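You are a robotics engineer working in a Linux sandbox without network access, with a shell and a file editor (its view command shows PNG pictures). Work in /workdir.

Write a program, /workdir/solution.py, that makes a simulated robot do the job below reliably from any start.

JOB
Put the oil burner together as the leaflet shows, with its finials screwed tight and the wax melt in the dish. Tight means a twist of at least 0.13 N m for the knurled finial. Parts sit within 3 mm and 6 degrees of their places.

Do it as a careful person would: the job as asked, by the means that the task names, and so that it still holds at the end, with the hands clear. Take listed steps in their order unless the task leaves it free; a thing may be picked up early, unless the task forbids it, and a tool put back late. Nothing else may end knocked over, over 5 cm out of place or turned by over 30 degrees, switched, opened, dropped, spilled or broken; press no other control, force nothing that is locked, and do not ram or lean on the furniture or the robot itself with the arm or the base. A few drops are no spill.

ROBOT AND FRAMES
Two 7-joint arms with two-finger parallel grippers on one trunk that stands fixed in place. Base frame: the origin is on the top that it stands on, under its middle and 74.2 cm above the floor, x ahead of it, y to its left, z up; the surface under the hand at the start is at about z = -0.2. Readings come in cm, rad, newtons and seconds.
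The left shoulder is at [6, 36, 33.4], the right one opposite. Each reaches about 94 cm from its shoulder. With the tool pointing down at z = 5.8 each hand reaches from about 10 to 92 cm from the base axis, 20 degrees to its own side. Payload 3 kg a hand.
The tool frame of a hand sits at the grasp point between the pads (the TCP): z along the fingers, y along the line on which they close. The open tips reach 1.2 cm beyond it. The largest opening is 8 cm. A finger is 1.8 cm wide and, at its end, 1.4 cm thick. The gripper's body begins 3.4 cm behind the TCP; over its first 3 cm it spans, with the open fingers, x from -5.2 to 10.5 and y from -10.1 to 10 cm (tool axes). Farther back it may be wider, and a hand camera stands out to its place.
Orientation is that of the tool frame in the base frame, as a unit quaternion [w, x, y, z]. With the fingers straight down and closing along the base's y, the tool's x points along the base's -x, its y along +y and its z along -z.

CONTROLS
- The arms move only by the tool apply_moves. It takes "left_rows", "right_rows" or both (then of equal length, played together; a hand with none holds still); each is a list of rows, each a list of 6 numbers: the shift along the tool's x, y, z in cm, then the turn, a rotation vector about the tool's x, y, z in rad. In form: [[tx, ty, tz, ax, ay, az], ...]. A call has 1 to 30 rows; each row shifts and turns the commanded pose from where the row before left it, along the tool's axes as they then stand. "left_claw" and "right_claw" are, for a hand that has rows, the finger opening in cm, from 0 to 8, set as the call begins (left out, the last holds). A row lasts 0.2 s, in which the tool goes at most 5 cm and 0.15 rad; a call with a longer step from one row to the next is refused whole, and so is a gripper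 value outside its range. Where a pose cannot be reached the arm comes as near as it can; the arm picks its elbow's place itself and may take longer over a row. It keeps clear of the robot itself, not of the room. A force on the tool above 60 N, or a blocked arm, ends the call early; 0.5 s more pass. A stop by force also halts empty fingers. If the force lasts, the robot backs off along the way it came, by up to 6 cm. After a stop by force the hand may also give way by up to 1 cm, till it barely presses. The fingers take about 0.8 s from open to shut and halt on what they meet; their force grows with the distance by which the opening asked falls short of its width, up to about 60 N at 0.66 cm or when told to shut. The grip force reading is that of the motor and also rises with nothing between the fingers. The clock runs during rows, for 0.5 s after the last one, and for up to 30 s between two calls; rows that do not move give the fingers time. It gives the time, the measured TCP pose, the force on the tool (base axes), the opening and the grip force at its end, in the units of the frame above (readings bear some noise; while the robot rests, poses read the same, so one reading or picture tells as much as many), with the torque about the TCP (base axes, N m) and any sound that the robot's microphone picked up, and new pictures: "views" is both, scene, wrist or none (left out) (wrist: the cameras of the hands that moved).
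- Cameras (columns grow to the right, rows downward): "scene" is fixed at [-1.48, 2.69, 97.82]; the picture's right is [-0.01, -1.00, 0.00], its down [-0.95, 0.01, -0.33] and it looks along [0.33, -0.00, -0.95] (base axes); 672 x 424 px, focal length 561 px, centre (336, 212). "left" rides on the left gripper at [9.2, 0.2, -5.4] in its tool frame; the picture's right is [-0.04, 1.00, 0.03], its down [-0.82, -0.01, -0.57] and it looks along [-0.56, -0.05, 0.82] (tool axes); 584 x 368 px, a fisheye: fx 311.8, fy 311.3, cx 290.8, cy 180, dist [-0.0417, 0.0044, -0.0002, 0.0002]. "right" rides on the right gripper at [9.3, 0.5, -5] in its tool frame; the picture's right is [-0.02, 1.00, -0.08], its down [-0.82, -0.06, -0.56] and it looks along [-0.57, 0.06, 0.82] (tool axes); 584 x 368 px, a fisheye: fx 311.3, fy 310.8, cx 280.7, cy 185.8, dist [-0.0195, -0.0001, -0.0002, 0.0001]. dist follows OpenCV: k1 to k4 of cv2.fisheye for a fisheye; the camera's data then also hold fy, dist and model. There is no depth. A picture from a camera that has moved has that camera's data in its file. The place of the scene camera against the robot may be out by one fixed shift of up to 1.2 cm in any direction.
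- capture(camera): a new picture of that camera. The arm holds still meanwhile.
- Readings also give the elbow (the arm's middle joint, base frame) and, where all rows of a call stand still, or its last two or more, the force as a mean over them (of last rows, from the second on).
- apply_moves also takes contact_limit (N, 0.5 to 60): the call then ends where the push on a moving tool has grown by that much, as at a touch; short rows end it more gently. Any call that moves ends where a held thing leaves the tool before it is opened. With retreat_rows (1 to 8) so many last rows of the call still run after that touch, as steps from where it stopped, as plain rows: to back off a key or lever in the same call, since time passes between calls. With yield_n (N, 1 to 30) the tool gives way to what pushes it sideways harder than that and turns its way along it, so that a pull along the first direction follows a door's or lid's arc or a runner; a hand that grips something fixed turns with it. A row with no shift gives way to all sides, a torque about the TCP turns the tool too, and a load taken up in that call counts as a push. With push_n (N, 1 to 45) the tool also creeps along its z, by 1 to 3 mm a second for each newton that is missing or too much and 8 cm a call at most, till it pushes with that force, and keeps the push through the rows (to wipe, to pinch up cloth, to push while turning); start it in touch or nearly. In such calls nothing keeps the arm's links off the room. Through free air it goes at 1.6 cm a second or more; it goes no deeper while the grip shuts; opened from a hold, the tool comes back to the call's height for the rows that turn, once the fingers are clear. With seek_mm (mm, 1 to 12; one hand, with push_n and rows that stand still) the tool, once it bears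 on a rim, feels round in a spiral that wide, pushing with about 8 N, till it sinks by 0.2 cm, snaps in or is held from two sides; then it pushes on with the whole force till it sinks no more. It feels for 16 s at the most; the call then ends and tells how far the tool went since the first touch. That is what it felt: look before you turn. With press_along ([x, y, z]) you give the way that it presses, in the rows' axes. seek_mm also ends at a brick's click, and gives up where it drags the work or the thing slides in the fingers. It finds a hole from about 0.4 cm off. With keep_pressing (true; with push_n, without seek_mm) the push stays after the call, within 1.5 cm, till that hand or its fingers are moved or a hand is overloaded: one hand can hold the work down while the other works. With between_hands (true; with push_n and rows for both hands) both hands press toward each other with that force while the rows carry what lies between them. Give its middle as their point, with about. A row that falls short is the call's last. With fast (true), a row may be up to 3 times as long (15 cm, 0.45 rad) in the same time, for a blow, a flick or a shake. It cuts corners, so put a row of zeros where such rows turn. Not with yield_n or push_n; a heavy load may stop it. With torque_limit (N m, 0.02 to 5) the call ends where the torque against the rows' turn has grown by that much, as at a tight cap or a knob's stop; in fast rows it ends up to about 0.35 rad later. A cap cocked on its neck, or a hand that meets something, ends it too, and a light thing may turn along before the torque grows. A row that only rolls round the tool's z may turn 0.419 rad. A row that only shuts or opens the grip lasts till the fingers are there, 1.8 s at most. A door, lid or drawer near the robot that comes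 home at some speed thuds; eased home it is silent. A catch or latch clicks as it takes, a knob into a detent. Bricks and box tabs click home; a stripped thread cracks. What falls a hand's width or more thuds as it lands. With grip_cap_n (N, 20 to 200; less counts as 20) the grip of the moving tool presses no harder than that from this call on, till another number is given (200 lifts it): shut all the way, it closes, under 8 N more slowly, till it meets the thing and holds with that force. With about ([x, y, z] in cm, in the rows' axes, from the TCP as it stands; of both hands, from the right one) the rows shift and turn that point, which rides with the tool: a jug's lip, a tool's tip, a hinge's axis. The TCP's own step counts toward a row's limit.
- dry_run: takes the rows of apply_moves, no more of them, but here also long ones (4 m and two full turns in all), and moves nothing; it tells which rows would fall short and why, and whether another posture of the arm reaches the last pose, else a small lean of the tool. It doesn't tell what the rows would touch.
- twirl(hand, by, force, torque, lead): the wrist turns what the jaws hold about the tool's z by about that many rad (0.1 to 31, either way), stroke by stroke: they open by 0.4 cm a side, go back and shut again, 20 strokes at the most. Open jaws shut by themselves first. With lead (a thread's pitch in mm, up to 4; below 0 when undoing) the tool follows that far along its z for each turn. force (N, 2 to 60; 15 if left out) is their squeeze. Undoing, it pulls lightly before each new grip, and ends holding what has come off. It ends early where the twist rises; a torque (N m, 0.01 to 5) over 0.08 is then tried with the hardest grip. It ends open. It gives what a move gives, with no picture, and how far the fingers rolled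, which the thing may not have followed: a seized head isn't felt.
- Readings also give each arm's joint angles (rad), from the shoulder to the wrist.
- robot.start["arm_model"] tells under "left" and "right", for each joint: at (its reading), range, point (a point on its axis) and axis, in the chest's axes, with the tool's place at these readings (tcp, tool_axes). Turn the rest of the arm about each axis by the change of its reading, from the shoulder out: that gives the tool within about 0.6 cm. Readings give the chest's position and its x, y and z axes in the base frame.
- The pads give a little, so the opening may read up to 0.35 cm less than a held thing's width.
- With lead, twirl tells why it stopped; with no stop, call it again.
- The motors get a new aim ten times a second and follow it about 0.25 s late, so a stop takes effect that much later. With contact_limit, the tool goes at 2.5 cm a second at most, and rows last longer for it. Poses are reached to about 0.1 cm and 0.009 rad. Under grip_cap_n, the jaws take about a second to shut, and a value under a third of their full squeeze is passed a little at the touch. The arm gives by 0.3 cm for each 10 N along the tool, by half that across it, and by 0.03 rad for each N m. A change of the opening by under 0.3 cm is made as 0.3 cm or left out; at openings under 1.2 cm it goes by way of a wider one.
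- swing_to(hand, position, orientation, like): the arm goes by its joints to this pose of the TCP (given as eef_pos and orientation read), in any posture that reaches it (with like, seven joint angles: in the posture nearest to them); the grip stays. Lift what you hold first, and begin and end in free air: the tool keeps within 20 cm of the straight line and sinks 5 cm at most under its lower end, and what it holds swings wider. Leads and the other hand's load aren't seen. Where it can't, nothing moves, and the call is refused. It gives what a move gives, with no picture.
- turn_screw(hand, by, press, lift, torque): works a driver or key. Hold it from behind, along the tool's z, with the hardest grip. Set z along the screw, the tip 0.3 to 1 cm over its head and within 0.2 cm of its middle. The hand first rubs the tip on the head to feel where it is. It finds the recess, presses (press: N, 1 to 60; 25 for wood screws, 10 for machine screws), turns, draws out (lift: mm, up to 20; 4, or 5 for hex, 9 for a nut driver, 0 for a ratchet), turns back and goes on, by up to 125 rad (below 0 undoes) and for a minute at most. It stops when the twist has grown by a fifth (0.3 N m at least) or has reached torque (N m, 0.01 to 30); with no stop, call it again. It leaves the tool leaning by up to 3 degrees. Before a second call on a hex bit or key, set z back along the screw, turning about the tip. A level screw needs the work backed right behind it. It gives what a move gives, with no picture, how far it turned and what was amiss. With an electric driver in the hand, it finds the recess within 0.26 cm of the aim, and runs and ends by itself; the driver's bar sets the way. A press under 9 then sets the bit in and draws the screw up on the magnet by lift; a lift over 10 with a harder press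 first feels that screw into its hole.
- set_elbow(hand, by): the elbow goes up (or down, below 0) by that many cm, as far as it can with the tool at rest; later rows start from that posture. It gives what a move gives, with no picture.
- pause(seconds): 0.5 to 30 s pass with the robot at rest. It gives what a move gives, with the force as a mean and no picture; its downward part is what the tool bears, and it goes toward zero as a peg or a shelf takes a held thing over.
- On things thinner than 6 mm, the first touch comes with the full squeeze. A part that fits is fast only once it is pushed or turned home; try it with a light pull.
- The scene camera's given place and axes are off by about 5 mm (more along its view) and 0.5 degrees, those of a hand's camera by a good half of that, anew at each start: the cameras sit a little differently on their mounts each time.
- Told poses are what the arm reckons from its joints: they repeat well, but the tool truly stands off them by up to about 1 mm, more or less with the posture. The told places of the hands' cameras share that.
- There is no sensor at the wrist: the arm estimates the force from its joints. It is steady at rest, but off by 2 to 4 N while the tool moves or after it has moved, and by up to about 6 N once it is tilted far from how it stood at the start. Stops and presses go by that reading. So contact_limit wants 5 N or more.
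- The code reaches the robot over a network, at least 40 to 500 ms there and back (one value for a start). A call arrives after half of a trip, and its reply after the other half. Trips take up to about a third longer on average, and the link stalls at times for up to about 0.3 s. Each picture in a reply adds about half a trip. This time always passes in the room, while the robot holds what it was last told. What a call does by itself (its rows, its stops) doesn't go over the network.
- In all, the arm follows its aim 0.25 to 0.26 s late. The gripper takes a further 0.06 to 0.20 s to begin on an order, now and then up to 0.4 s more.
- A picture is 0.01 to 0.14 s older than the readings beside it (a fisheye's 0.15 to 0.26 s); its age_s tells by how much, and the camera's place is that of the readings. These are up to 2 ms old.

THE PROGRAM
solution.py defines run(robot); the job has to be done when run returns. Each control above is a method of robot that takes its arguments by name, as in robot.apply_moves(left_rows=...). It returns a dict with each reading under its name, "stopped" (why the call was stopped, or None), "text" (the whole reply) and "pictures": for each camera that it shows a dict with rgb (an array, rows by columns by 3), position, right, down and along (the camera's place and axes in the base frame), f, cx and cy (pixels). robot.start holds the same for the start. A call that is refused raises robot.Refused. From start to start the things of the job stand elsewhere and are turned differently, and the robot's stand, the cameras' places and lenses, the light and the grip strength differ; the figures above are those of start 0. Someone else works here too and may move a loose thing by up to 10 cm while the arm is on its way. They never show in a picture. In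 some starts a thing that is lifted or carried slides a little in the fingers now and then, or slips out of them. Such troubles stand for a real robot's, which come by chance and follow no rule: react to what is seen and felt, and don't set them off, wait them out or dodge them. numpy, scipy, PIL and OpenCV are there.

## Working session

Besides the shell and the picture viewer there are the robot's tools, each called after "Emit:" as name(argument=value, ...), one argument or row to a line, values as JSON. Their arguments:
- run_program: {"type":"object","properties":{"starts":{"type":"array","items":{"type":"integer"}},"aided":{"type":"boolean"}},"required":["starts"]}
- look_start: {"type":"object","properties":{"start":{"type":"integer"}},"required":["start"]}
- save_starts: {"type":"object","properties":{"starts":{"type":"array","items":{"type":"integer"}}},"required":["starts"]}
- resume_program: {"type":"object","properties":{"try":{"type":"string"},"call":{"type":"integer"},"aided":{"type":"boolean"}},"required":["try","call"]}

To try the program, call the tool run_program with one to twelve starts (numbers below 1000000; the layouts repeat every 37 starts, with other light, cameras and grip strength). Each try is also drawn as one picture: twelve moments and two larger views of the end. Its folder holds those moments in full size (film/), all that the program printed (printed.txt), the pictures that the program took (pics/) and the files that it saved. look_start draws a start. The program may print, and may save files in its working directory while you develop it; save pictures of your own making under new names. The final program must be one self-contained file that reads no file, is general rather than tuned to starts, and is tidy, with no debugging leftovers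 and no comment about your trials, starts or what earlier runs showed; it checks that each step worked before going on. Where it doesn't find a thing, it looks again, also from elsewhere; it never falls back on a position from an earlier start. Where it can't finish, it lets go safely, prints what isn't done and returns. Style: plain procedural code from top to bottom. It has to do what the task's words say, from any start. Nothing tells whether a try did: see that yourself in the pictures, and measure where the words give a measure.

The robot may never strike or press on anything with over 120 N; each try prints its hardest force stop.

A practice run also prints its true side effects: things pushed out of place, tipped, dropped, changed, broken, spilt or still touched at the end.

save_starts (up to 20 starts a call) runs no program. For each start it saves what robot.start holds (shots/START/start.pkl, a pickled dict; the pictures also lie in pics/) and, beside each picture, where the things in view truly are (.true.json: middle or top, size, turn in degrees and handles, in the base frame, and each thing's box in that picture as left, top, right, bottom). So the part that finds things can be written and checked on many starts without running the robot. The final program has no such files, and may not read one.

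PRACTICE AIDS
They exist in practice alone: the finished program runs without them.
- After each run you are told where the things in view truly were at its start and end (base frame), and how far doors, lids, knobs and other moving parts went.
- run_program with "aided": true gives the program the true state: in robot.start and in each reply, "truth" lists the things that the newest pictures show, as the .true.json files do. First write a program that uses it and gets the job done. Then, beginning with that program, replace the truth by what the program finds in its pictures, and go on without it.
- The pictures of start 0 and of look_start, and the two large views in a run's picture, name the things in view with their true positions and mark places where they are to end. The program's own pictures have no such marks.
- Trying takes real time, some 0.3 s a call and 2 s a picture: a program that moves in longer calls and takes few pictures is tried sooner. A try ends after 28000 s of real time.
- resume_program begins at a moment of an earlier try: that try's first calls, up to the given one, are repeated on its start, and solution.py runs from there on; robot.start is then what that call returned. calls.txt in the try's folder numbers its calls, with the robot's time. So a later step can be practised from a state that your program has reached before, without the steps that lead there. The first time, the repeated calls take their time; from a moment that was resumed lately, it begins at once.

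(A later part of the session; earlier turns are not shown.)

View /tmp/a.png

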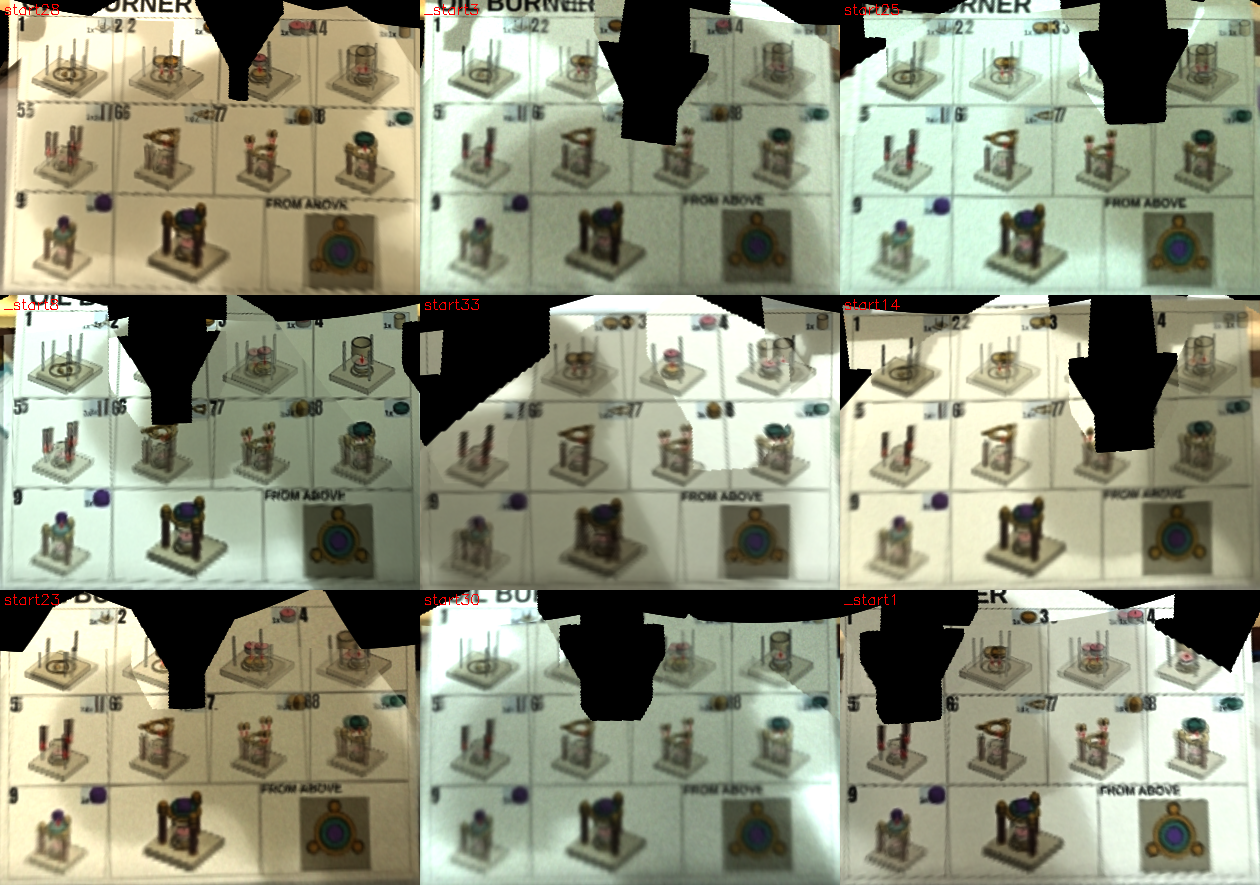

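Emit:
run_program(
  starts=[29,31,34,35,36,37,41,47,48,50,67,92],
  aided=true,
)

```text
start 29: the program ran to its end; ended at 1092 s after 580 calls; force stops 0; side effects: none; picture: runs/026_start29/film.png
truly, at the start (base frame, cm): candle cup middle [19.1, -12.5, 0.8], turned -17.0 degrees; pink tea light middle [12.8, 5.0, -0.1], turned 128.0 degrees; glass wind shield middle [29.6, -15.9, 2.5], turned -143.0 degrees; brass dish ring middle [34.9, 24.9, 1.1], turned 85.0 degrees; wooden column middle [23.4, 20.1, 3.5], turned 129.0 degrees; wooden column middle [21.2, 25.6, 3.5], turned -178.0 degrees; wooden column middle [24.9, 30.7, 3.5], turned 94.0 degrees; ceramic dish middle [18.3, -32.0, 0.1], turned 141.0 degrees; lavender wax melt middle [42.0, -22.0, 0.0], turned -178.0 degrees; knurled finial middle [28.6, -11.0, 1.0], turned -53.0 degrees; knurled finial middle [26.6, -30.4, 0.1], turned 139.0 degrees; knurled finial middle [34.5, -0.1, 1.0], turned -130.0 degrees; oil burner leaflet middle [53.9, 6.5, 12.4], turned -93.0 degrees; clothes peg jaw middle [79.5, -28.9, 10.7], turned to -0.0 degrees (shut 0.0, open 21.0); clothes peg middle [78.8, -29.5, 10.6], turned 137.0 degrees; clothes peg jaw middle [83.5, -27.2, 10.7], turned to -0.0 degrees (shut 0.0, open 21.0)
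truly, at the end (base frame, cm): pink tea light middle [24.8, 6.7, 3.3], turned 69.0 degrees; glass wind shield middle [24.8, 6.7, 4.0], turned -178.0 degrees; brass dish ring middle [24.3, 5.9, 8.7], turned 145.0 degrees; wooden column middle [29.3, 6.3, 5.0], turned 154.0 degrees; wooden column middle [23.0, 10.7, 5.0], turned 137.0 degrees; wooden column middle [22.3, 3.1, 5.0], turned 52.0 degrees; ceramic dish middle [24.8, 6.8, 9.2], turned -179.0 degrees; lavender wax melt middle [24.7, 6.7, 10.1], turned -145.0 degrees; knurled finial middle [23.0, 10.7, 9.9], turned -76.0 degrees; knurled finial middle [22.3, 3.1, 9.9], turned 157.0 degrees; knurled finial middle [29.2, 6.2, 9.9], turned -127.0 degrees; marble burner base middle [24.9, 6.7, 4.9], turned -95.0 degrees; green work board middle [28.1, 6.4, 0.2], turned -95.0 degrees; oil burner leaflet middle [53.9, 6.5, 12.4], turned -93.0 degrees; blue t-shirt middle [43.8, 52.1, 1.9], its own corners (two of the hem, then the upper outer ends) [[37.6, 54.4, -0.7], [39.7, 45.5, -0.7], [42.5, 42.5, -0.8], [40.1, 60.7, -0.8]], the middle of its top edge [53.5, 49.1, -0.7], 20% lying open
truly, parts that move: clothes peg jaw turns from 0 (shut) to 21 (open) degrees: -0 at the start, -0 to -0 on the way, -0 at the end; clothes peg jaw turns from 0 (shut) to 21 (open) degrees: -0 at the start, -0 to -0 on the way, -0 at the end; clothes peg jaw turns from 0 (shut) to 21 (open) degrees: -0 at the start, -0 to -0 on the way, -0 at the end
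tea light: the fingers missed the tea light
fitted 12 clock 1091.5 cpu 50

start 31: the program ran to its end; ended at 1154 s after 575 calls; force stops 0; side effects: none; picture: runs/026_start31/film.png
truly, at the start (base frame, cm): candle cup middle [23.9, -16.2, 1.0], turned -96.0 degrees; glass wind shield middle [27.7, -37.7, 1.9], turned -92.0 degrees; brass dish ring middle [36.7, 20.0, 1.3], turned 79.0 degrees; wooden column middle [24.1, 15.4, 3.8], turned 113.0 degrees; wooden column middle [22.1, 21.3, 3.8], turned 167.0 degrees; wooden column middle [26.6, 25.8, 3.8], turned -45.0 degrees; ceramic dish middle [42.4, -28.4, 1.1], turned 49.0 degrees; lavender wax melt middle [37.3, -9.8, 1.0], turned -120.0 degrees; knurled finial middle [41.9, -5.9, 1.2], turned -61.0 degrees; knurled finial middle [32.6, -15.5, 1.2], turned 48.0 degrees; knurled finial middle [41.6, -0.9, 1.2], turned -98.0 degrees; oil burner leaflet middle [57.7, 0.6, 12.5], turned -86.0 degrees; blue t-shirt middle [43.8, 47.6, 2.0], its own corners (two of the hem, then the upper outer ends) [[37.6, 49.5, -0.6], [40.3, 40.7, -0.6], [43.2, 37.9, -0.7], [39.6, 55.9, -0.7]], the middle of its top edge [53.8, 45.3, -0.6], 20% lying open; laundry detergent middle [56.7, -43.4, 13.5], turned 121.0 degrees; spray bottle trigger middle [80.0, 43.7, 32.7], turned to -0.0 degrees (shut 0.0, open 20.0); wrapped toilet roll middle [24.4, 48.6, 4.2], turned -11.0 degrees
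truly, at the end (base frame, cm): candle cup middle [28.1, 0.9, 2.5], turned -137.0 degrees; pink tea light middle [28.1, 0.9, 3.6], turned 95.0 degrees; glass wind shield middle [28.1, 0.9, 4.4], turned -104.0 degrees; brass dish ring middle [27.6, 0.1, 9.2], turned 149.0 degrees; wooden column middle [32.7, 0.8, 5.3], turned 123.0 degrees; wooden column middle [25.6, -3.0, 5.3], turned 102.0 degrees; wooden column middle [25.9, 5.0, 5.3], turned -67.0 degrees; ceramic dish middle [28.1, 1.1, 9.7], turned 108.0 degrees; lavender wax melt middle [28.1, 1.7, 10.7], turned -122.0 degrees; knurled finial middle [25.7, -3.0, 10.5], turned -124.0 degrees; knurled finial middle [32.7, 0.9, 10.5], turned 168.0 degrees; knurled finial middle [25.8, 5.0, 10.5], turned 156.0 degrees; marble burner base middle [28.0, 1.0, 5.2], turned -91.0 degrees; green work board middle [31.5, 0.8, 0.3], turned -91.0 degrees; oil burner leaflet middle [57.7, 0.6, 12.5], turned -86.0 degrees; blue t-shirt middle [43.8, 47.6, 2.0], its own corners (two of the hem, then the upper outer ends) [[37.6, 49.5, -0.6], [40.3, 40.7, -0.6], [43.2, 37.9, -0.7], [39.6, 55.9, -0.7]], the middle of its top edge [53.8, 45.3, -0.6], 20% lying open
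truly, parts that move: spray bottle trigger turns from 0 (shut) to 20 (open) degrees: -0 at the start, -0 to -0 on the way, -0 at the end; clothes peg jaw turns from 0 (shut) to 21 (open) degrees: -0 at the start, -0 to -0 on the way, -0 at the end
fitted 12 clock 1153.6 cpu 56

start 34: the program ran to its end; ended at 892 s after 509 calls; force stops 0; side effects: none; picture: runs/026_start34/film.png
truly, at the start (base frame, cm): candle cup middle [12.9, 13.0, 0.4], turned -159.0 degrees; pink tea light middle [14.7, -6.6, 0.4], turned 49.0 degrees; glass wind shield middle [42.0, 0.7, 3.0], turned -139.0 degrees; brass dish ring middle [34.7, 23.0, 1.6], turned 89.0 degrees; wooden column middle [22.8, 16.3, 4.0], turned -135.0 degrees; wooden column middle [25.0, 20.1, 4.0], turned 42.0 degrees; wooden column middle [21.7, 27.3, 4.0], turned 33.0 degrees; ceramic dish middle [31.0, -15.7, 1.4], turned 112.0 degrees; lavender wax melt middle [31.0, -8.0, 1.3], turned -121.0 degrees; knurled finial middle [31.4, -25.2, 1.5], turned 132.0 degrees; knurled finial middle [37.3, -14.4, 1.5], turned -5.0 degrees; knurled finial middle [52.2, -19.9, 0.6], turned 7.0 degrees; oil burner leaflet middle [57.3, 5.0, 12.8], turned -89.0 degrees; blue t-shirt middle [41.2, 50.5, 2.4], its own corners (two of the hem, then the upper outer ends) [[34.9, 52.3, -0.3], [37.8, 43.6, -0.3], [40.9, 40.9, -0.3], [36.8, 58.7, -0.3]], the middle of its top edge [51.2, 48.5, -0.3], 20% lying open; spray bottle trigger middle [83.8, 47.0, 33.1], turned to -0.0 degrees (shut 0.0, open 20.0); spray bottle middle [86.2, 44.2, 24.1], turned -50.0 degrees
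truly, at the end (base frame, cm): glass wind shield middle [26.7, 3.5, 4.5], turned 32.0 degrees; brass dish ring middle [26.2, 2.6, 9.2], turned 150.0 degrees; wooden column middle [31.0, 3.5, 5.5], turned -155.0 degrees; wooden column middle [24.4, 7.3, 5.5], turned 12.0 degrees; wooden column middle [24.4, -0.3, 5.5], turned -25.0 degrees; ceramic dish middle [26.6, 3.5, 9.7], turned 122.0 degrees; lavender wax melt middle [26.6, 3.4, 10.6], turned -142.0 degrees; knurled finial middle [24.4, 7.3, 10.4], turned -94.0 degrees; knurled finial middle [31.1, 3.5, 10.4], turned 113.0 degrees; knurled finial middle [24.4, -0.4, 10.4], turned -75.0 degrees; marble burner base middle [26.6, 3.5, 5.4], turned -90.0 degrees; green work board middle [30.0, 3.6, 0.7], turned -90.0 degrees; oil burner leaflet middle [57.3, 5.0, 12.8], turned -89.0 degrees; blue t-shirt middle [41.2, 50.5, 2.4], its own corners (two of the hem, then the upper outer ends) [[34.9, 52.3, -0.3], [37.8, 43.6, -0.3], [40.9, 40.9, -0.3], [36.8, 58.7, -0.3]], the middle of its top edge [51.2, 48.5, -0.3], 20% lying open
truly, parts that move: spray bottle trigger turns from 0 (shut) to 20 (open) degrees: -0 at the start, -0 to -0 on the way, -0 at the end; clothes peg jaw turns from 0 (shut) to 21 (open) degrees: -0 at the start, -0 to -0 on the way, -0 at the end
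fitted 12 clock 891.5 cpu 46

start 35: the program ran to its end; ended at 508 s after 309 calls; force stops 0; side effects: none; picture: runs/026_start35/film.png
truly, at the start (base frame, cm): candle cup middle [13.2, -10.7, 0.1], turned 177.0 degrees; pink tea light middle [10.4, -21.9, 0.1], turned 83.0 degrees; glass wind shield middle [18.4, -37.3, 1.9], turned 70.0 degrees; brass dish ring middle [37.8, 20.1, 1.3], turned 96.0 degrees; wooden column middle [25.5, 15.9, 3.7], turned 143.0 degrees; wooden column middle [26.9, 19.0, 3.7], turned 94.0 degrees; wooden column middle [25.2, 25.5, 3.7], turned 123.0 degrees; ceramic dish middle [34.4, -10.3, 1.1], turned -8.0 degrees; lavender wax melt middle [44.1, -25.6, 1.0], turned 65.0 degrees; knurled finial middle [22.9, -35.1, 0.3], turned -42.0 degrees; knurled finial middle [42.9, -31.8, 0.3], turned -85.0 degrees; knurled finial middle [37.2, -35.2, 0.3], turned 50.0 degrees; laundry detergent middle [55.2, -45.1, 13.6], turned -13.0 degrees; clothes peg middle [90.6, -17.9, 10.8], turned 144.0 degrees; spray bottle middle [85.7, 41.5, 23.8], turned -67.0 degrees; clothes peg jaw middle [91.2, -17.2, 10.8], turned to -0.0 degrees (shut 0.0, open 21.0)
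truly, at the end (base frame, cm): candle cup middle [30.3, 0.6, 2.5], turned 162.0 degrees; pink tea light middle [30.3, 0.5, 3.5], turned 49.0 degrees; glass wind shield middle [18.4, -37.3, 1.9], turned 70.0 degrees; brass dish ring middle [37.8, 20.1, 1.3], turned 96.0 degrees; wooden column middle [25.5, 15.9, 3.7], turned 143.0 degrees; wooden column middle [26.9, 19.0, 3.7], turned 94.0 degrees; wooden column middle [25.2, 25.5, 3.7], turned 123.0 degrees; ceramic dish middle [34.4, -10.3, 1.1], turned -8.0 degrees; lavender wax melt middle [44.1, -25.6, 1.0], turned 65.0 degrees; knurled finial middle [22.9, -35.1, 0.3], turned -42.0 degrees; knurled finial middle [42.9, -31.8, 0.3], turned -85.0 degrees; cleanser dispenser middle [31.3, -50.7, 8.2], turned -15.0 degrees; laundry detergent middle [55.2, -45.1, 13.6], turned -13.0 degrees; deodorant can middle [9.7, -51.6, 7.5], turned 131.0 degrees; blue t-shirt middle [42.8, 48.2, 2.0], its own corners (two of the hem, then the upper outer ends) [[36.4, 49.7, -0.6], [39.7, 41.2, -0.6], [42.8, 38.6, -0.6], [38.0, 56.2, -0.6]], the middle of its top edge [52.8, 46.7, -0.6], 20% lying open; marble burner base middle [30.3, 0.6, 5.1], turned -87.0 degrees
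truly, parts that move: clothes peg jaw turns from 0 (shut) to 21 (open) degrees: -0 at the start, -0 to -0 on the way, -0 at the end
cup: the cup slipped out of the fingers
shield: the arm does not reach the shield this way
Stopped: the shield could not be fitted. Not done: shield, column, column, column, ring, finial, finial, finial, dish, melt
fitted 2 clock 508.1 cpu 62

start 36: the program ran to its end; ended at 270 s after 161 calls; force stops 0; side effects: none; picture: runs/026_start36/film.png
truly, at the start (base frame, cm): candle cup middle [23.4, -18.4, 1.4], turned 123.0 degrees; pink tea light middle [12.9, -10.2, 0.5], turned -159.0 degrees; glass wind shield middle [16.6, -43.6, 2.3], turned 163.0 degrees; brass dish ring middle [39.7, 13.7, 1.7], turned -88.0 degrees; wooden column middle [27.5, 8.0, 4.0], turned -163.0 degrees; wooden column middle [27.7, 15.5, 4.0], turned 150.0 degrees; wooden column middle [27.5, 20.4, 4.0], turned -79.0 degrees; ceramic dish middle [35.8, -23.0, 1.5], turned -148.0 degrees; lavender wax melt middle [43.7, -28.0, 1.4], turned -175.0 degrees; knurled finial middle [39.9, -14.4, 1.6], turned 23.0 degrees; knurled finial middle [24.0, -31.1, 1.6], turned 75.0 degrees; knurled finial middle [41.3, -24.0, 1.6], turned 171.0 degrees; oil burner leaflet middle [60.9, -6.1, 13.0], turned -88.0 degrees; green work board middle [34.1, -4.7, 0.8], turned -92.0 degrees; marble burner base middle [30.9, -4.6, 5.4], turned -92.0 degrees; spray bottle middle [91.5, 37.4, 24.2], turned -21.0 degrees
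truly, at the end (base frame, cm): candle cup middle [30.9, -4.7, 2.9], turned 102.0 degrees; pink tea light middle [30.8, -4.6, 3.8], turned 119.0 degrees; glass wind shield middle [16.6, -43.6, 2.3], turned 163.0 degrees; brass dish ring middle [39.7, 13.7, 1.7], turned -88.0 degrees; wooden column middle [27.5, 8.0, 4.0], turned -163.0 degrees; wooden column middle [27.7, 15.5, 4.0], turned 150.0 degrees; wooden column middle [27.5, 20.4, 4.0], turned -79.0 degrees; ceramic dish middle [35.8, -23.0, 1.5], turned -148.0 degrees; lavender wax melt middle [43.7, -28.0, 1.4], turned -175.0 degrees; knurled finial middle [39.9, -14.4, 1.6], turned 23.0 degrees; knurled finial middle [24.0, -31.1, 1.6], turned 75.0 degrees; knurled finial middle [41.3, -24.0, 1.6], turned 171.0 degrees; wash powder box middle [42.5, -54.3, 8.2], turned -56.0 degrees; marble burner base middle [30.9, -4.6, 5.4], turned -92.0 degrees
shield: there is no clear way for the arm
Stopped: the shield could not be fitted. Not done: shield, column, column, column, ring, finial, finial, finial, dish, melt
fitted 2 clock 270.3 cpu 73

start 37: the program ran to its end; ended at 1235 s after 613 calls; force stops 0; side effects: none; picture: runs/026_start37/film.png
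truly, at the start (base frame, cm): candle cup middle [25.7, -12.8, 1.5], turned -102.0 degrees; pink tea light middle [12.2, -11.7, 0.6], turned 45.0 degrees; glass wind shield middle [40.2, 13.8, 3.3], turned 165.0 degrees; brass dish ring middle [36.6, 24.3, 1.8], turned 89.0 degrees; wooden column middle [24.7, 17.7, 4.2], turned -57.0 degrees; wooden column middle [24.5, 23.2, 4.2], turned 152.0 degrees; wooden column middle [25.5, 26.8, 4.2], turned -128.0 degrees; ceramic dish middle [40.9, -31.4, 0.8], turned -69.0 degrees; lavender wax melt middle [27.0, -22.9, 1.5], turned -121.0 degrees; knurled finial middle [47.2, -14.3, 1.2], turned -7.0 degrees; knurled finial middle [40.8, -7.5, 1.7], turned -60.0 degrees; clothes peg middle [86.8, -25.0, 11.3], turned 140.0 degrees; clothes peg jaw middle [87.5, -24.3, 11.3], turned to -0.0 degrees (shut 0.0, open 21.0); clothes peg middle [87.3, -13.6, 11.3], turned 140.0 degrees; clothes peg jaw middle [87.9, -13.0, 11.3], turned to -0.0 degrees (shut 0.0, open 21.0); laundry detergent middle [61.0, -42.7, 14.1], turned 68.0 degrees
truly, at the end (base frame, cm): candle cup middle [29.3, 5.0, 3.0], turned -130.0 degrees; pink tea light middle [29.3, 5.0, 4.0], turned -33.0 degrees; glass wind shield middle [29.3, 5.0, 4.8], turned 177.0 degrees; brass dish ring middle [28.8, 4.1, 9.5], turned 152.0 degrees; wooden column middle [33.7, 5.2, 5.7], turned -40.0 degrees; wooden column middle [26.8, 8.8, 5.7], turned 154.0 degrees; wooden column middle [27.1, 1.0, 5.7], turned 164.0 degrees; ceramic dish middle [29.3, 5.0, 10.0], turned -5.0 degrees; lavender wax melt middle [29.2, 5.2, 10.9], turned -38.0 degrees; knurled finial middle [26.8, 8.8, 10.7], turned 112.0 degrees; knurled finial middle [33.7, 5.2, 10.7],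 turned -127.0 degrees; knurled finial middle [27.1, 1.0, 10.7], turned -39.0 degrees; marble burner base middle [29.2, 5.0, 5.7], turned -88.0 degrees; green work board middle [32.6, 5.2, 0.9], turned -87.0 degrees; oil burner leaflet middle [60.3, 9.4, 13.0], turned -88.0 degrees; blue t-shirt middle [41.7, 52.6, 2.6], its own corners (two of the hem, then the upper outer ends) [[35.3, 54.1, -0.1], [38.6, 45.5, -0.1], [41.8, 43.0, -0.1], [36.9, 60.6, -0.1]], the middle of its top edge [51.8, 51.0, -0.1], 20% lying open
truly, parts that move: clothes peg jaw turns from 0 (shut) to 21 (open) degrees: -0 at the start, -0 to -0 on the way, -0 at the end; clothes peg jaw turns from 0 (shut) to 21 (open) degrees: -0 at the start, -0 to -0 on the way, -0 at the end
finial: the arm does not reach the finial this way
melt: the arm does not reach the melt this way
fitted 12 clock 1234.6 cpu 59

start 41: the program ran to its end; ended at 1171 s after 690 calls; force stops 0; side effects: none; picture: runs/026_start41/film.png
truly, at the start (base frame, cm): candle cup middle [20.7, -9.1, 1.7], turned -164.0 degrees; pink tea light middle [14.7, -0.4, 0.8], turned 97.0 degrees; glass wind shield middle [35.5, -29.6, 2.6], turned -141.0 degrees; brass dish ring middle [34.4, 26.5, 2.0], turned -85.0 degrees; wooden column middle [23.1, 21.4, 4.4], turned -137.0 degrees; wooden column middle [25.0, 23.6, 4.4], turned 118.0 degrees; wooden column middle [22.5, 32.1, 4.4], turned 98.0 degrees; ceramic dish middle [19.4, -32.5, 1.0], turned -125.0 degrees; lavender wax melt middle [42.3, 7.2, 1.7], turned 7.0 degrees; knurled finial middle [15.4, -18.7, 1.0], turned -70.0 degrees; knurled finial middle [42.7, -7.2, 1.9], turned 113.0 degrees; knurled finial middle [52.2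, -13.5, 1.0], turned -171.0 degrees; oil burner leaflet middle [58.5, 12.0, 13.3], turned -85.0 degrees; light bulb middle [61.7, -19.0, 5.2], turned -177.0 degrees; blue t-shirt middle [40.3, 55.0, 2.8], its own corners (two of the hem, then the upper outer ends) [[33.9, 56.5, 0.2], [37.2, 47.9, 0.2], [40.3, 45.3, 0.1], [35.5, 63.0, 0.1]], the middle of its top edge [50.4, 53.4, 0.2], 20% lying open; spray bottle trigger middle [85.5, 47.1, 33.5], turned to -0.0 degrees (shut 0.0, open 20.0)
truly, at the end (base frame, cm): candle cup middle [27.8, 7.5, 3.2], turned 149.0 degrees; pink tea light middle [27.8, 7.5, 4.2], turned 49.0 degrees; glass wind shield middle [27.7, 7.5, 5.0], turned -159.0 degrees; brass dish ring middle [28.7, 7.6, 9.7], turned -87.0 degrees; wooden column middle [32.2, 7.8, 5.9], turned -153.0 degrees; wooden column middle [25.3, 11.3, 5.9], turned 120.0 degrees; wooden column middle [25.7, 3.6, 5.9], turned 41.0 degrees; ceramic dish middle [19.4, -32.5, 1.0], turned -125.0 degrees; lavender wax melt middle [42.3, 7.2, 1.7], turned 7.0 degrees; knurled finial middle [15.4, -18.7, 1.0], turned -70.0 degrees; knurled finial middle [31.9, 5.9, 3.3], turned 169.0 degrees; knurled finial middle [52.2, -13.5, 1.0], turned -171.0 degrees; oil burner leaflet middle [58.5, 12.0, 13.3], turned -85.0 degrees; marble burner base middle [27.7, 7.5, 5.8], turned -87.0 degrees; green work board middle [31.0, 7.6, 1.1], turned -87.0 degrees; blue t-shirt middle [40.3, 55.0, 2.8], its own corners (two of the hem, then the upper outer ends) [[33.9, 56.5, 0.2], [37.2, 47.9, 0.2], [40.3, 45.3, 0.1], [35.5, 63.0, 0.1]], the middle of its top edge [50.4, 53.4, 0.2], 20% lying open
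truly, parts that move: spray bottle trigger turns from 0 (shut) to 20 (open) degrees: -0 at the start, -0 to -0 on the way, -0 at the end
column: the column is no longer where it was
Stopped: the finial could not be fitted. Not done: finial, finial, finial, dish, melt
fitted 7 clock 1171.1 cpu 291

start 47: the program ran to its end; ended at 1191 s after 622 calls; force stops 0; side effects: none; picture: runs/026_start47/film.png
truly, at the start (base frame, cm): candle cup middle [14.9, 6.6, 0.7], turned -163.0 degrees; pink tea light middle [19.5, -18.0, 1.1], turned 157.0 degrees; glass wind shield middle [31.4, -8.7, 2.9], turned 64.0 degrees; brass dish ring middle [33.2, 23.3, 1.4], turned -87.0 degrees; wooden column middle [21.3, 16.8, 3.9], turned 137.0 degrees; wooden column middle [19.3, 23.3, 3.9], turned 164.0 degrees; wooden column middle [19.5, 27.9, 3.9], turned -112.0 degrees; ceramic dish middle [40.8, -28.0, 0.9], turned -176.0 degrees; lavender wax melt middle [24.1, -35.3, 0.2], turned 169.0 degrees; knurled finial middle [38.8, -2.9, 1.3], turned 103.0 degrees; knurled finial middle [41.3, -21.6, 1.3], turned -43.0 degrees; knurled finial middle [39.2, -6.3, 1.3], turned -4.0 degrees; oil burner leaflet middle [55.3, 4.4, 12.6], turned -92.0 degrees; spray bottle trigger middle [62.3, -29.8, 21.9], turned to -0.0 degrees (shut 0.0, open 20.0); green work board middle [28.9, 3.6, 0.5], turned -89.0 degrees; blue t-shirt middle [39.9, 50.6, 2.1], its own corners (two of the hem, then the upper outer ends) [[33.6, 52.3, -0.5], [36.5, 43.6, -0.5], [39.6, 41.0, -0.6], [35.4, 58.8, -0.6]], the middle of its top edge [49.9, 48.6, -0.5], 20% lying open
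truly, at the end (base frame, cm): candle cup middle [25.5, 3.5, 2.7], turned -57.0 degrees; pink tea light middle [25.4, 3.5, 3.7], turned 148.0 degrees; glass wind shield middle [25.6, 3.5, 4.5], turned 55.0 degrees; brass dish ring middle [25.0, 2.6, 9.4], turned 150.0 degrees; wooden column middle [30.2, 3.6, 5.5], turned 138.0 degrees; wooden column middle [23.2, 7.5, 5.5], turned 152.0 degrees; wooden column middle [23.2, -0.5, 5.5], turned -31.0 degrees; ceramic dish middle [25.5, 3.4, 9.9], turned 34.0 degrees; lavender wax melt middle [25.5, 3.4, 10.8], turned -60.0 degrees; knurled finial middle [23.2, -0.5, 10.6], turned 167.0 degrees; knurled finial middle [30.1, 3.5, 10.6], turned -2.0 degrees; knurled finial middle [23.1, 7.5, 10.6], turned 63.0 degrees; marble burner base middle [25.5, 3.5, 5.4], turned -89.0 degrees; green work board middle [28.9, 3.6, 0.5], turned -89.0 degrees; oil burner leaflet middle [55.3, 4.4, 12.6], turned -92.0 degrees; blue t-shirt middle [39.9, 50.6, 2.1], its own corners (two of the hem, then the upper outer ends) [[33.6, 52.3, -0.5], [36.5, 43.6, -0.5], [39.6, 41.0, -0.6], [35.4, 58.8, -0.6]], the middle of its top edge [49.9, 48.6, -0.5], 20% lying open
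truly, parts that move: spray bottle trigger turns from 0 (shut) to 20 (open) degrees: -0 at the start, -0 to -0 on the way, -0 at the end
fitted 12 clock 1191.2 cpu 56

start 48: the program ran to its end; ended at 1226 s after 578 calls; force stops 0; side effects: none; picture: runs/026_start48/film.png
truly, at the start (base frame, cm): candle cup middle [27.1, -1.3, 1.6], turned 57.0 degrees; pink tea light middle [17.2, -3.1, 0.7], turned 67.0 degrees; glass wind shield middle [20.6, -16.7, 3.5], turned -118.0 degrees; brass dish ring middle [41.7, 28.0, 1.9], turned -102.0 degrees; wooden column middle [28.7, 22.4, 4.4], turned 41.0 degrees; wooden column middle [31.1, 27.8, 4.4], turned 61.0 degrees; wooden column middle [30.5, 32.1, 4.4], turned -82.0 degrees; ceramic dish middle [32.0, -10.0, 1.8], turned -19.0 degrees; lavender wax melt middle [35.0, -27.0, 0.8], turned 69.0 degrees; knurled finial middle [38.9, -19.4, 1.8], turned 154.0 degrees; knurled finial middle [26.1, -28.1, 1.0], turned -125.0 degrees; knurled finial middle [48.0, -23.3, 1.0], turned 55.0 degrees; oil burner leaflet middle [62.2, 4.8, 13.1], turned -96.0 degrees; blue t-shirt middle [50.8, 54.0, 2.7], its own corners (two of the hem, then the upper outer ends) [[44.7, 56.4, 0.0], [46.7, 47.5, 0.0], [49.4, 44.5, 0.0], [47.2, 62.7, 0.0]], the middle of its top edge [60.5, 50.9, 0.1], 20% lying open; hand soap dispenser middle [33.0, 58.6, 8.8], turned -168.0 degrees; clothes peg middle [84.0, -29.8, 11.5], turned 134.0 degrees
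truly, at the end (base frame, cm): candle cup middle [31.2, 8.8, 3.2], turned 100.0 degrees; brass dish ring middle [32.1, 8.7, 9.9], turned -96.0 degrees; wooden column middle [35.7, 8.4, 6.0], turned -8.0 degrees; wooden column middle [29.3, 13.1, 6.0], turned 97.0 degrees; wooden column middle [28.4, 5.1, 6.0], turned -60.0 degrees; ceramic dish middle [31.1, 8.8, 10.4], turned 19.0 degrees; lavender wax melt middle [31.1, 8.8, 11.3], turned 74.0 degrees; knurled finial middle [29.3, 13.0, 11.1], turned -137.0 degrees; knurled finial middle [28.4, 5.1, 11.1], turned -56.0 degrees; knurled finial middle [35.7, 8.4, 11.1], turned 118.0 degrees; marble burner base middle [31.1, 8.8, 5.9], turned -96.0 degrees; green work board middle [34.6, 8.5, 1.0], turned -96.0 degrees; hand soap dispenser middle [33.0, 58.6, 8.8], turned -168.0 degrees; oil burner leaflet middle [62.2, 4.8, 13.1], turned -96.0 degrees; blue t-shirt middle [50.8, 54.0, 2.7], its own corners (two of the hem, then the upper outer ends) [[44.7, 56.4, 0.0], [46.7, 47.5, 0.0], [49.4, 44.5, 0.0], [47.2, 62.7, 0.0]], the middle of its top edge [60.5, 50.9, 0.1], 20% lying open
truly, parts that move: clothes peg jaw turns from 0 (shut) to 21 (open) degrees: -0 at the start, -0 to -0 on the way, -0 at the end
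shield: the shield slipped out of the fingers
fitted 12 clock 1226.2 cpu 59

start 50: the program ran to its end; ended at 1123 s after 612 calls; force stops 1, the hardest at 60 N; side effects: none; picture: runs/026_start50/film.png
truly, at the start (base frame, cm): candle cup middle [8.0, -4.4, 0.1], turned -86.0 degrees; pink tea light middle [24.9, -16.2, 0.9], turned 175.0 degrees; glass wind shield middle [42.7, -15.2, 2.8], turned -108.0 degrees; brass dish ring middle [42.6, 23.8, 1.3], turned -87.0 degrees; wooden column middle [29.5, 18.5, 3.8], turned -115.0 degrees; wooden column middle [28.8, 25.1, 3.8], turned -30.0 degrees; wooden column middle [31.9, 31.0, 3.8], turned 93.0 degrees; ceramic dish middle [22.9, -33.0, 0.3], turned -177.0 degrees; lavender wax melt middle [43.8, 0.7, 1.0], turned 165.0 degrees; knurled finial middle [14.0, -19.7, 0.3], turned -65.0 degrees; knurled finial middle [39.2, -29.8, 0.3], turned 139.0 degrees; knurled finial middle [39.6, -19.3, 1.2], turned -156.0 degrees; oil burner leaflet middle [61.7, 4.3, 12.5], turned -94.0 degrees; blue t-shirt middle [52.1, 49.7, 2.0], its own corners (two of the hem, then the upper outer ends) [[46.1, 52.2, -0.6], [47.9, 43.2, -0.6], [50.6, 40.1, -0.7], [48.7, 58.3, -0.7]], the middle of its top edge [61.8, 46.5, -0.6], 20% lying open; green work board middle [35.5, 4.3, 0.4], turned -96.0 degrees; marble burner base middle [32.0, 4.7, 5.3], turned -96.0 degrees
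truly, at the end (base frame, cm): pink tea light middle [32.0, 4.7, 3.6], turned 119.0 degrees; glass wind shield middle [32.0, 4.8, 4.4], turned -154.0 degrees; brass dish ring middle [32.9, 4.6, 9.4], turned -96.0 degrees; wooden column middle [36.6, 4.2, 5.4], turned -132.0 degrees; wooden column middle [30.0, 9.0, 5.4], turned -54.0 degrees; wooden column middle [29.2, 1.0, 5.4], turned 58.0 degrees; ceramic dish middle [31.9, 4.8, 9.9], turned -38.0 degrees; lavender wax melt middle [31.9, 4.8, 10.9], turned -171.0 degrees; knurled finial middle [29.2, 1.0, 10.7], turned -161.0 degrees; knurled finial middle [30.0, 9.0, 10.7], turned 44.0 degrees; knurled finial middle [36.6, 4.3, 10.7], turned 137.0 degrees; marble burner base middle [31.9, 4.8, 5.3], turned -96.0 degrees; green work board middle [35.4, 4.4, 0.4], turned -96.0 degrees; oil burner leaflet middle [61.7, 4.3, 12.5], turned -94.0 degrees; blue t-shirt middle [52.1, 49.7, 2.0], its own corners (two of the hem, then the upper outer ends) [[46.1, 52.2, -0.6], [47.9, 43.2, -0.6], [50.6, 40.1, -0.7], [48.7, 58.3, -0.7]], the middle of its top edge [61.8, 46.5, -0.6], 20% lying open
truly, parts that move: clothes peg jaw turns from 0 (shut) to 21 (open) degrees: -0 at the start, -0 to -0 on the way, -0 at the end
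fitted 12 clock 1123.1 cpu 52

start 67: the program ran to its end; ended at 915 s after 531 calls; force stops 0; side effects: none; picture: runs/026_start67/film.png
truly, at the start (base frame, cm): candle cup middle [15.5, -2.1, 0.0], turned -2.0 degrees; pink tea light middle [15.2, 3.7, 0.0], turned 16.0 degrees; glass wind shield middle [16.7, -25.2, 2.2], turned 116.0 degrees; brass dish ring middle [36.0, 19.3, 1.2], turned -94.0 degrees; wooden column middle [23.8, 14.5, 3.6], turned -113.0 degrees; wooden column middle [25.0, 17.5, 3.6], turned 51.0 degrees; wooden column middle [22.3, 24.8, 3.6], turned 108.0 degrees; ceramic dish middle [39.4, -16.3, 1.0], turned 5.0 degrees; lavender wax melt middle [43.4, -1.8, 0.9], turned 64.0 degrees; knurled finial middle [37.0, -25.0, 1.1], turned 37.0 degrees; knurled finial middle [25.1, -33.2, 0.2], turned 44.0 degrees; knurled finial middle [50.1, -25.2, 0.2], turned 135.0 degrees; oil burner leaflet middle [56.7, 2.3, 12.5], turned -90.0 degrees; spray bottle middle [81.0, 42.4, 23.7], turned -40.0 degrees; wash powder box middle [52.6, -43.0, 7.7], turned -6.0 degrees; green work board middle [31.2, 0.7, 0.3], turned -89.0 degrees
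truly, at the end (base frame, cm): glass wind shield middle [27.8, 0.4, 4.1], turned 98.0 degrees; brass dish ring middle [28.7, 0.3, 8.8], turned -90.0 degrees; wooden column middle [25.5, 4.2, 5.1], turned -152.0 degrees; wooden column middle [32.2, 0.4, 5.1], turned 12.0 degrees; wooden column middle [25.5, -3.5, 5.1], turned 90.0 degrees; ceramic dish middle [27.7, 0.4, 9.3], turned 15.0 degrees; lavender wax melt middle [27.8, 0.4, 10.2], turned -135.0 degrees; knurled finial middle [32.1, 0.4, 10.0], turned -133.0 degrees; knurled finial middle [25.5, -3.5, 10.0], turned -104.0 degrees; knurled finial middle [25.5, 4.2, 10.0], turned 57.0 degrees; marble burner base middle [27.7, 0.3, 5.0], turned -90.0 degrees; green work board middle [31.0, 0.4, 0.3], turned -89.0 degrees; oil burner leaflet middle [56.7, 2.3, 12.5], turned -90.0 degrees; blue t-shirt middle [42.2, 47.7, 2.0], its own corners (two of the hem, then the upper outer ends) [[35.9, 49.4, -0.6], [38.8, 40.7, -0.6], [41.9, 38.1, -0.7], [37.7, 55.9, -0.7]], the middle of its top edge [52.2, 45.7, -0.6], 20% lying open
fitted 12 clock 915.4 cpu 49

start 92: the program ran to its end; ended at 1212 s after 695 calls; force stops 0; side effects: none; picture: runs/026_start92/film.png
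truly, at the start (base frame, cm): candle cup middle [31.6, -21.1, 1.5], turned -94.0 degrees; pink tea light middle [14.5, 13.4, 0.6], turned -163.0 degrees; glass wind shield middle [39.8, -11.2, 3.3], turned -41.0 degrees; brass dish ring middle [36.3, 23.8, 1.8], turned 89.0 degrees; wooden column middle [24.3, 17.1, 4.2], turned -65.0 degrees; wooden column middle [25.7, 21.4, 4.2], turned -135.0 degrees; wooden column middle [23.4, 29.3, 4.2], turned -52.0 degrees; ceramic dish middle [20.7, -21.7, 1.6], turned 67.0 degrees; lavender wax melt middle [43.6, -16.6, 1.5], turned -22.0 degrees; knurled finial middle [27.7, -34.4, 0.8], turned 50.0 degrees; knurled finial middle [47.3, -2.5, 0.7], turned -103.0 degrees; knurled finial middle [18.4, -34.3, 0.8], turned -30.0 degrees; wrapped toilet roll middle [51.5, -37.5, 4.8], turned -162.0 degrees; oil burner leaflet middle [58.2, 5.6, 13.1], turned -85.0 degrees; spray bottle middle [80.5, 49.5, 24.3], turned -30.0 degrees; sealed shampoo bottle middle [32.8, -46.8, 7.6], turned 150.0 degrees
truly, at the end (base frame, cm): glass wind shield middle [28.7, 4.4, 4.8], turned -38.0 degrees; brass dish ring middle [28.2, 3.5, 9.5], turned 153.0 degrees; wooden column middle [33.1, 4.6, 5.7], turned -152.0 degrees; wooden column middle [26.2, 8.2, 5.7], turned -100.0 degrees; wooden column middle [26.6, 0.5, 5.7], turned -88.0 degrees; ceramic dish middle [28.6, 4.3, 10.0], turned 132.0 degrees; lavender wax melt middle [28.6, 4.3, 10.9], turned 17.0 degrees; knurled finial middle [33.1, 4.6, 10.7], turned 5.0 degrees; knurled finial middle [26.6, 0.5, 10.7], turned 138.0 degrees; knurled finial middle [26.2, 8.2, 10.7], turned -53.0 degrees; marble burner base middle [28.6, 4.4, 5.6], turned -88.0 degrees; green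 work board middle [32.0, 4.5, 0.9], turned -88.0 degrees; oil burner leaflet middle [58.2, 5.6, 13.1], turned -85.0 degrees; blue t-shirt middle [41.7, 51.8, 2.6], its own corners (two of the hem, then the upper outer ends) [[35.4, 53.4, 0.0], [38.5, 44.8, 0.0], [41.7, 42.2, -0.1], [37.0, 59.9, -0.1]], the middle of its top edge [51.8, 50.1, 0.0], 20% lying open
finial: the arm does not reach the finial this way
finial: the finial is no longer where it was
melt: the melt slipped out of the fingers
fitted 12 clock 1211.7 cpu 74
```

```bash
cd /workdir; ls runs | tail -15; wc -l src/*; cat dev/lg.sh; cat dev/build.sh; cat dev/ed.py
```

```text
025_start40
025_start6
025_start8
026_start29
026_start31
026_start34
026_start35
026_start36
026_start37
026_start41
026_start47
026_start48
026_start50
026_start67
026_start92
   72 src/a_head.py
   62 src/b_geom.py
   68 src/c_view.py
  197 src/d_fit.py
  166 src/e_find.py
  151 src/f_room.py
   67 src/g_arm.py
  177 src/h_move.py
  157 src/i_plan.py
  490 src/j_task.py
 1607 total
#!/bin/bash
cat /workdir/runs/$1/${2:-log}.txt | sed 's/array//g; s/np.float64//g; s/\([ \[-]\)0\./\1./g; s/  */ /g; s/\[ /[/g; s/ \]/]/g'
#!/bin/bash
cd /workdir; if [ "$1" = final ]; then cat src/[a-z]_*.py > solution.py; else cat src/[a-z]_*.py dev/hooks.py > solution.py; fi
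python3 -c "import ast;ast.parse(open('solution.py').read())"; wc -l solution.py
def rep(f,a,b,n=1):
    p='/workdir/src/'+f; s=open(p).read(); assert s.count(a)>=1,(f,a); assert n!=1 or s.count(a)==1,('many',f,a); open(p,'w').write(s.replace(a,b))
def fn(f,name,new):
    import re
    p='/workdir/src/'+f; s=open(p).read(); a=s.index('def '+name+'('); m=re.search(r'\n\n\n(?=\S)',s[a:]); b=a+m.start() if m else len(s.rstrip('\n'))
    s=s[:a]+new.strip('\n')+s[b:] if new.strip() else s[:a].rstrip('\n')+s[b:]
    open(p,'w').write(s)
```

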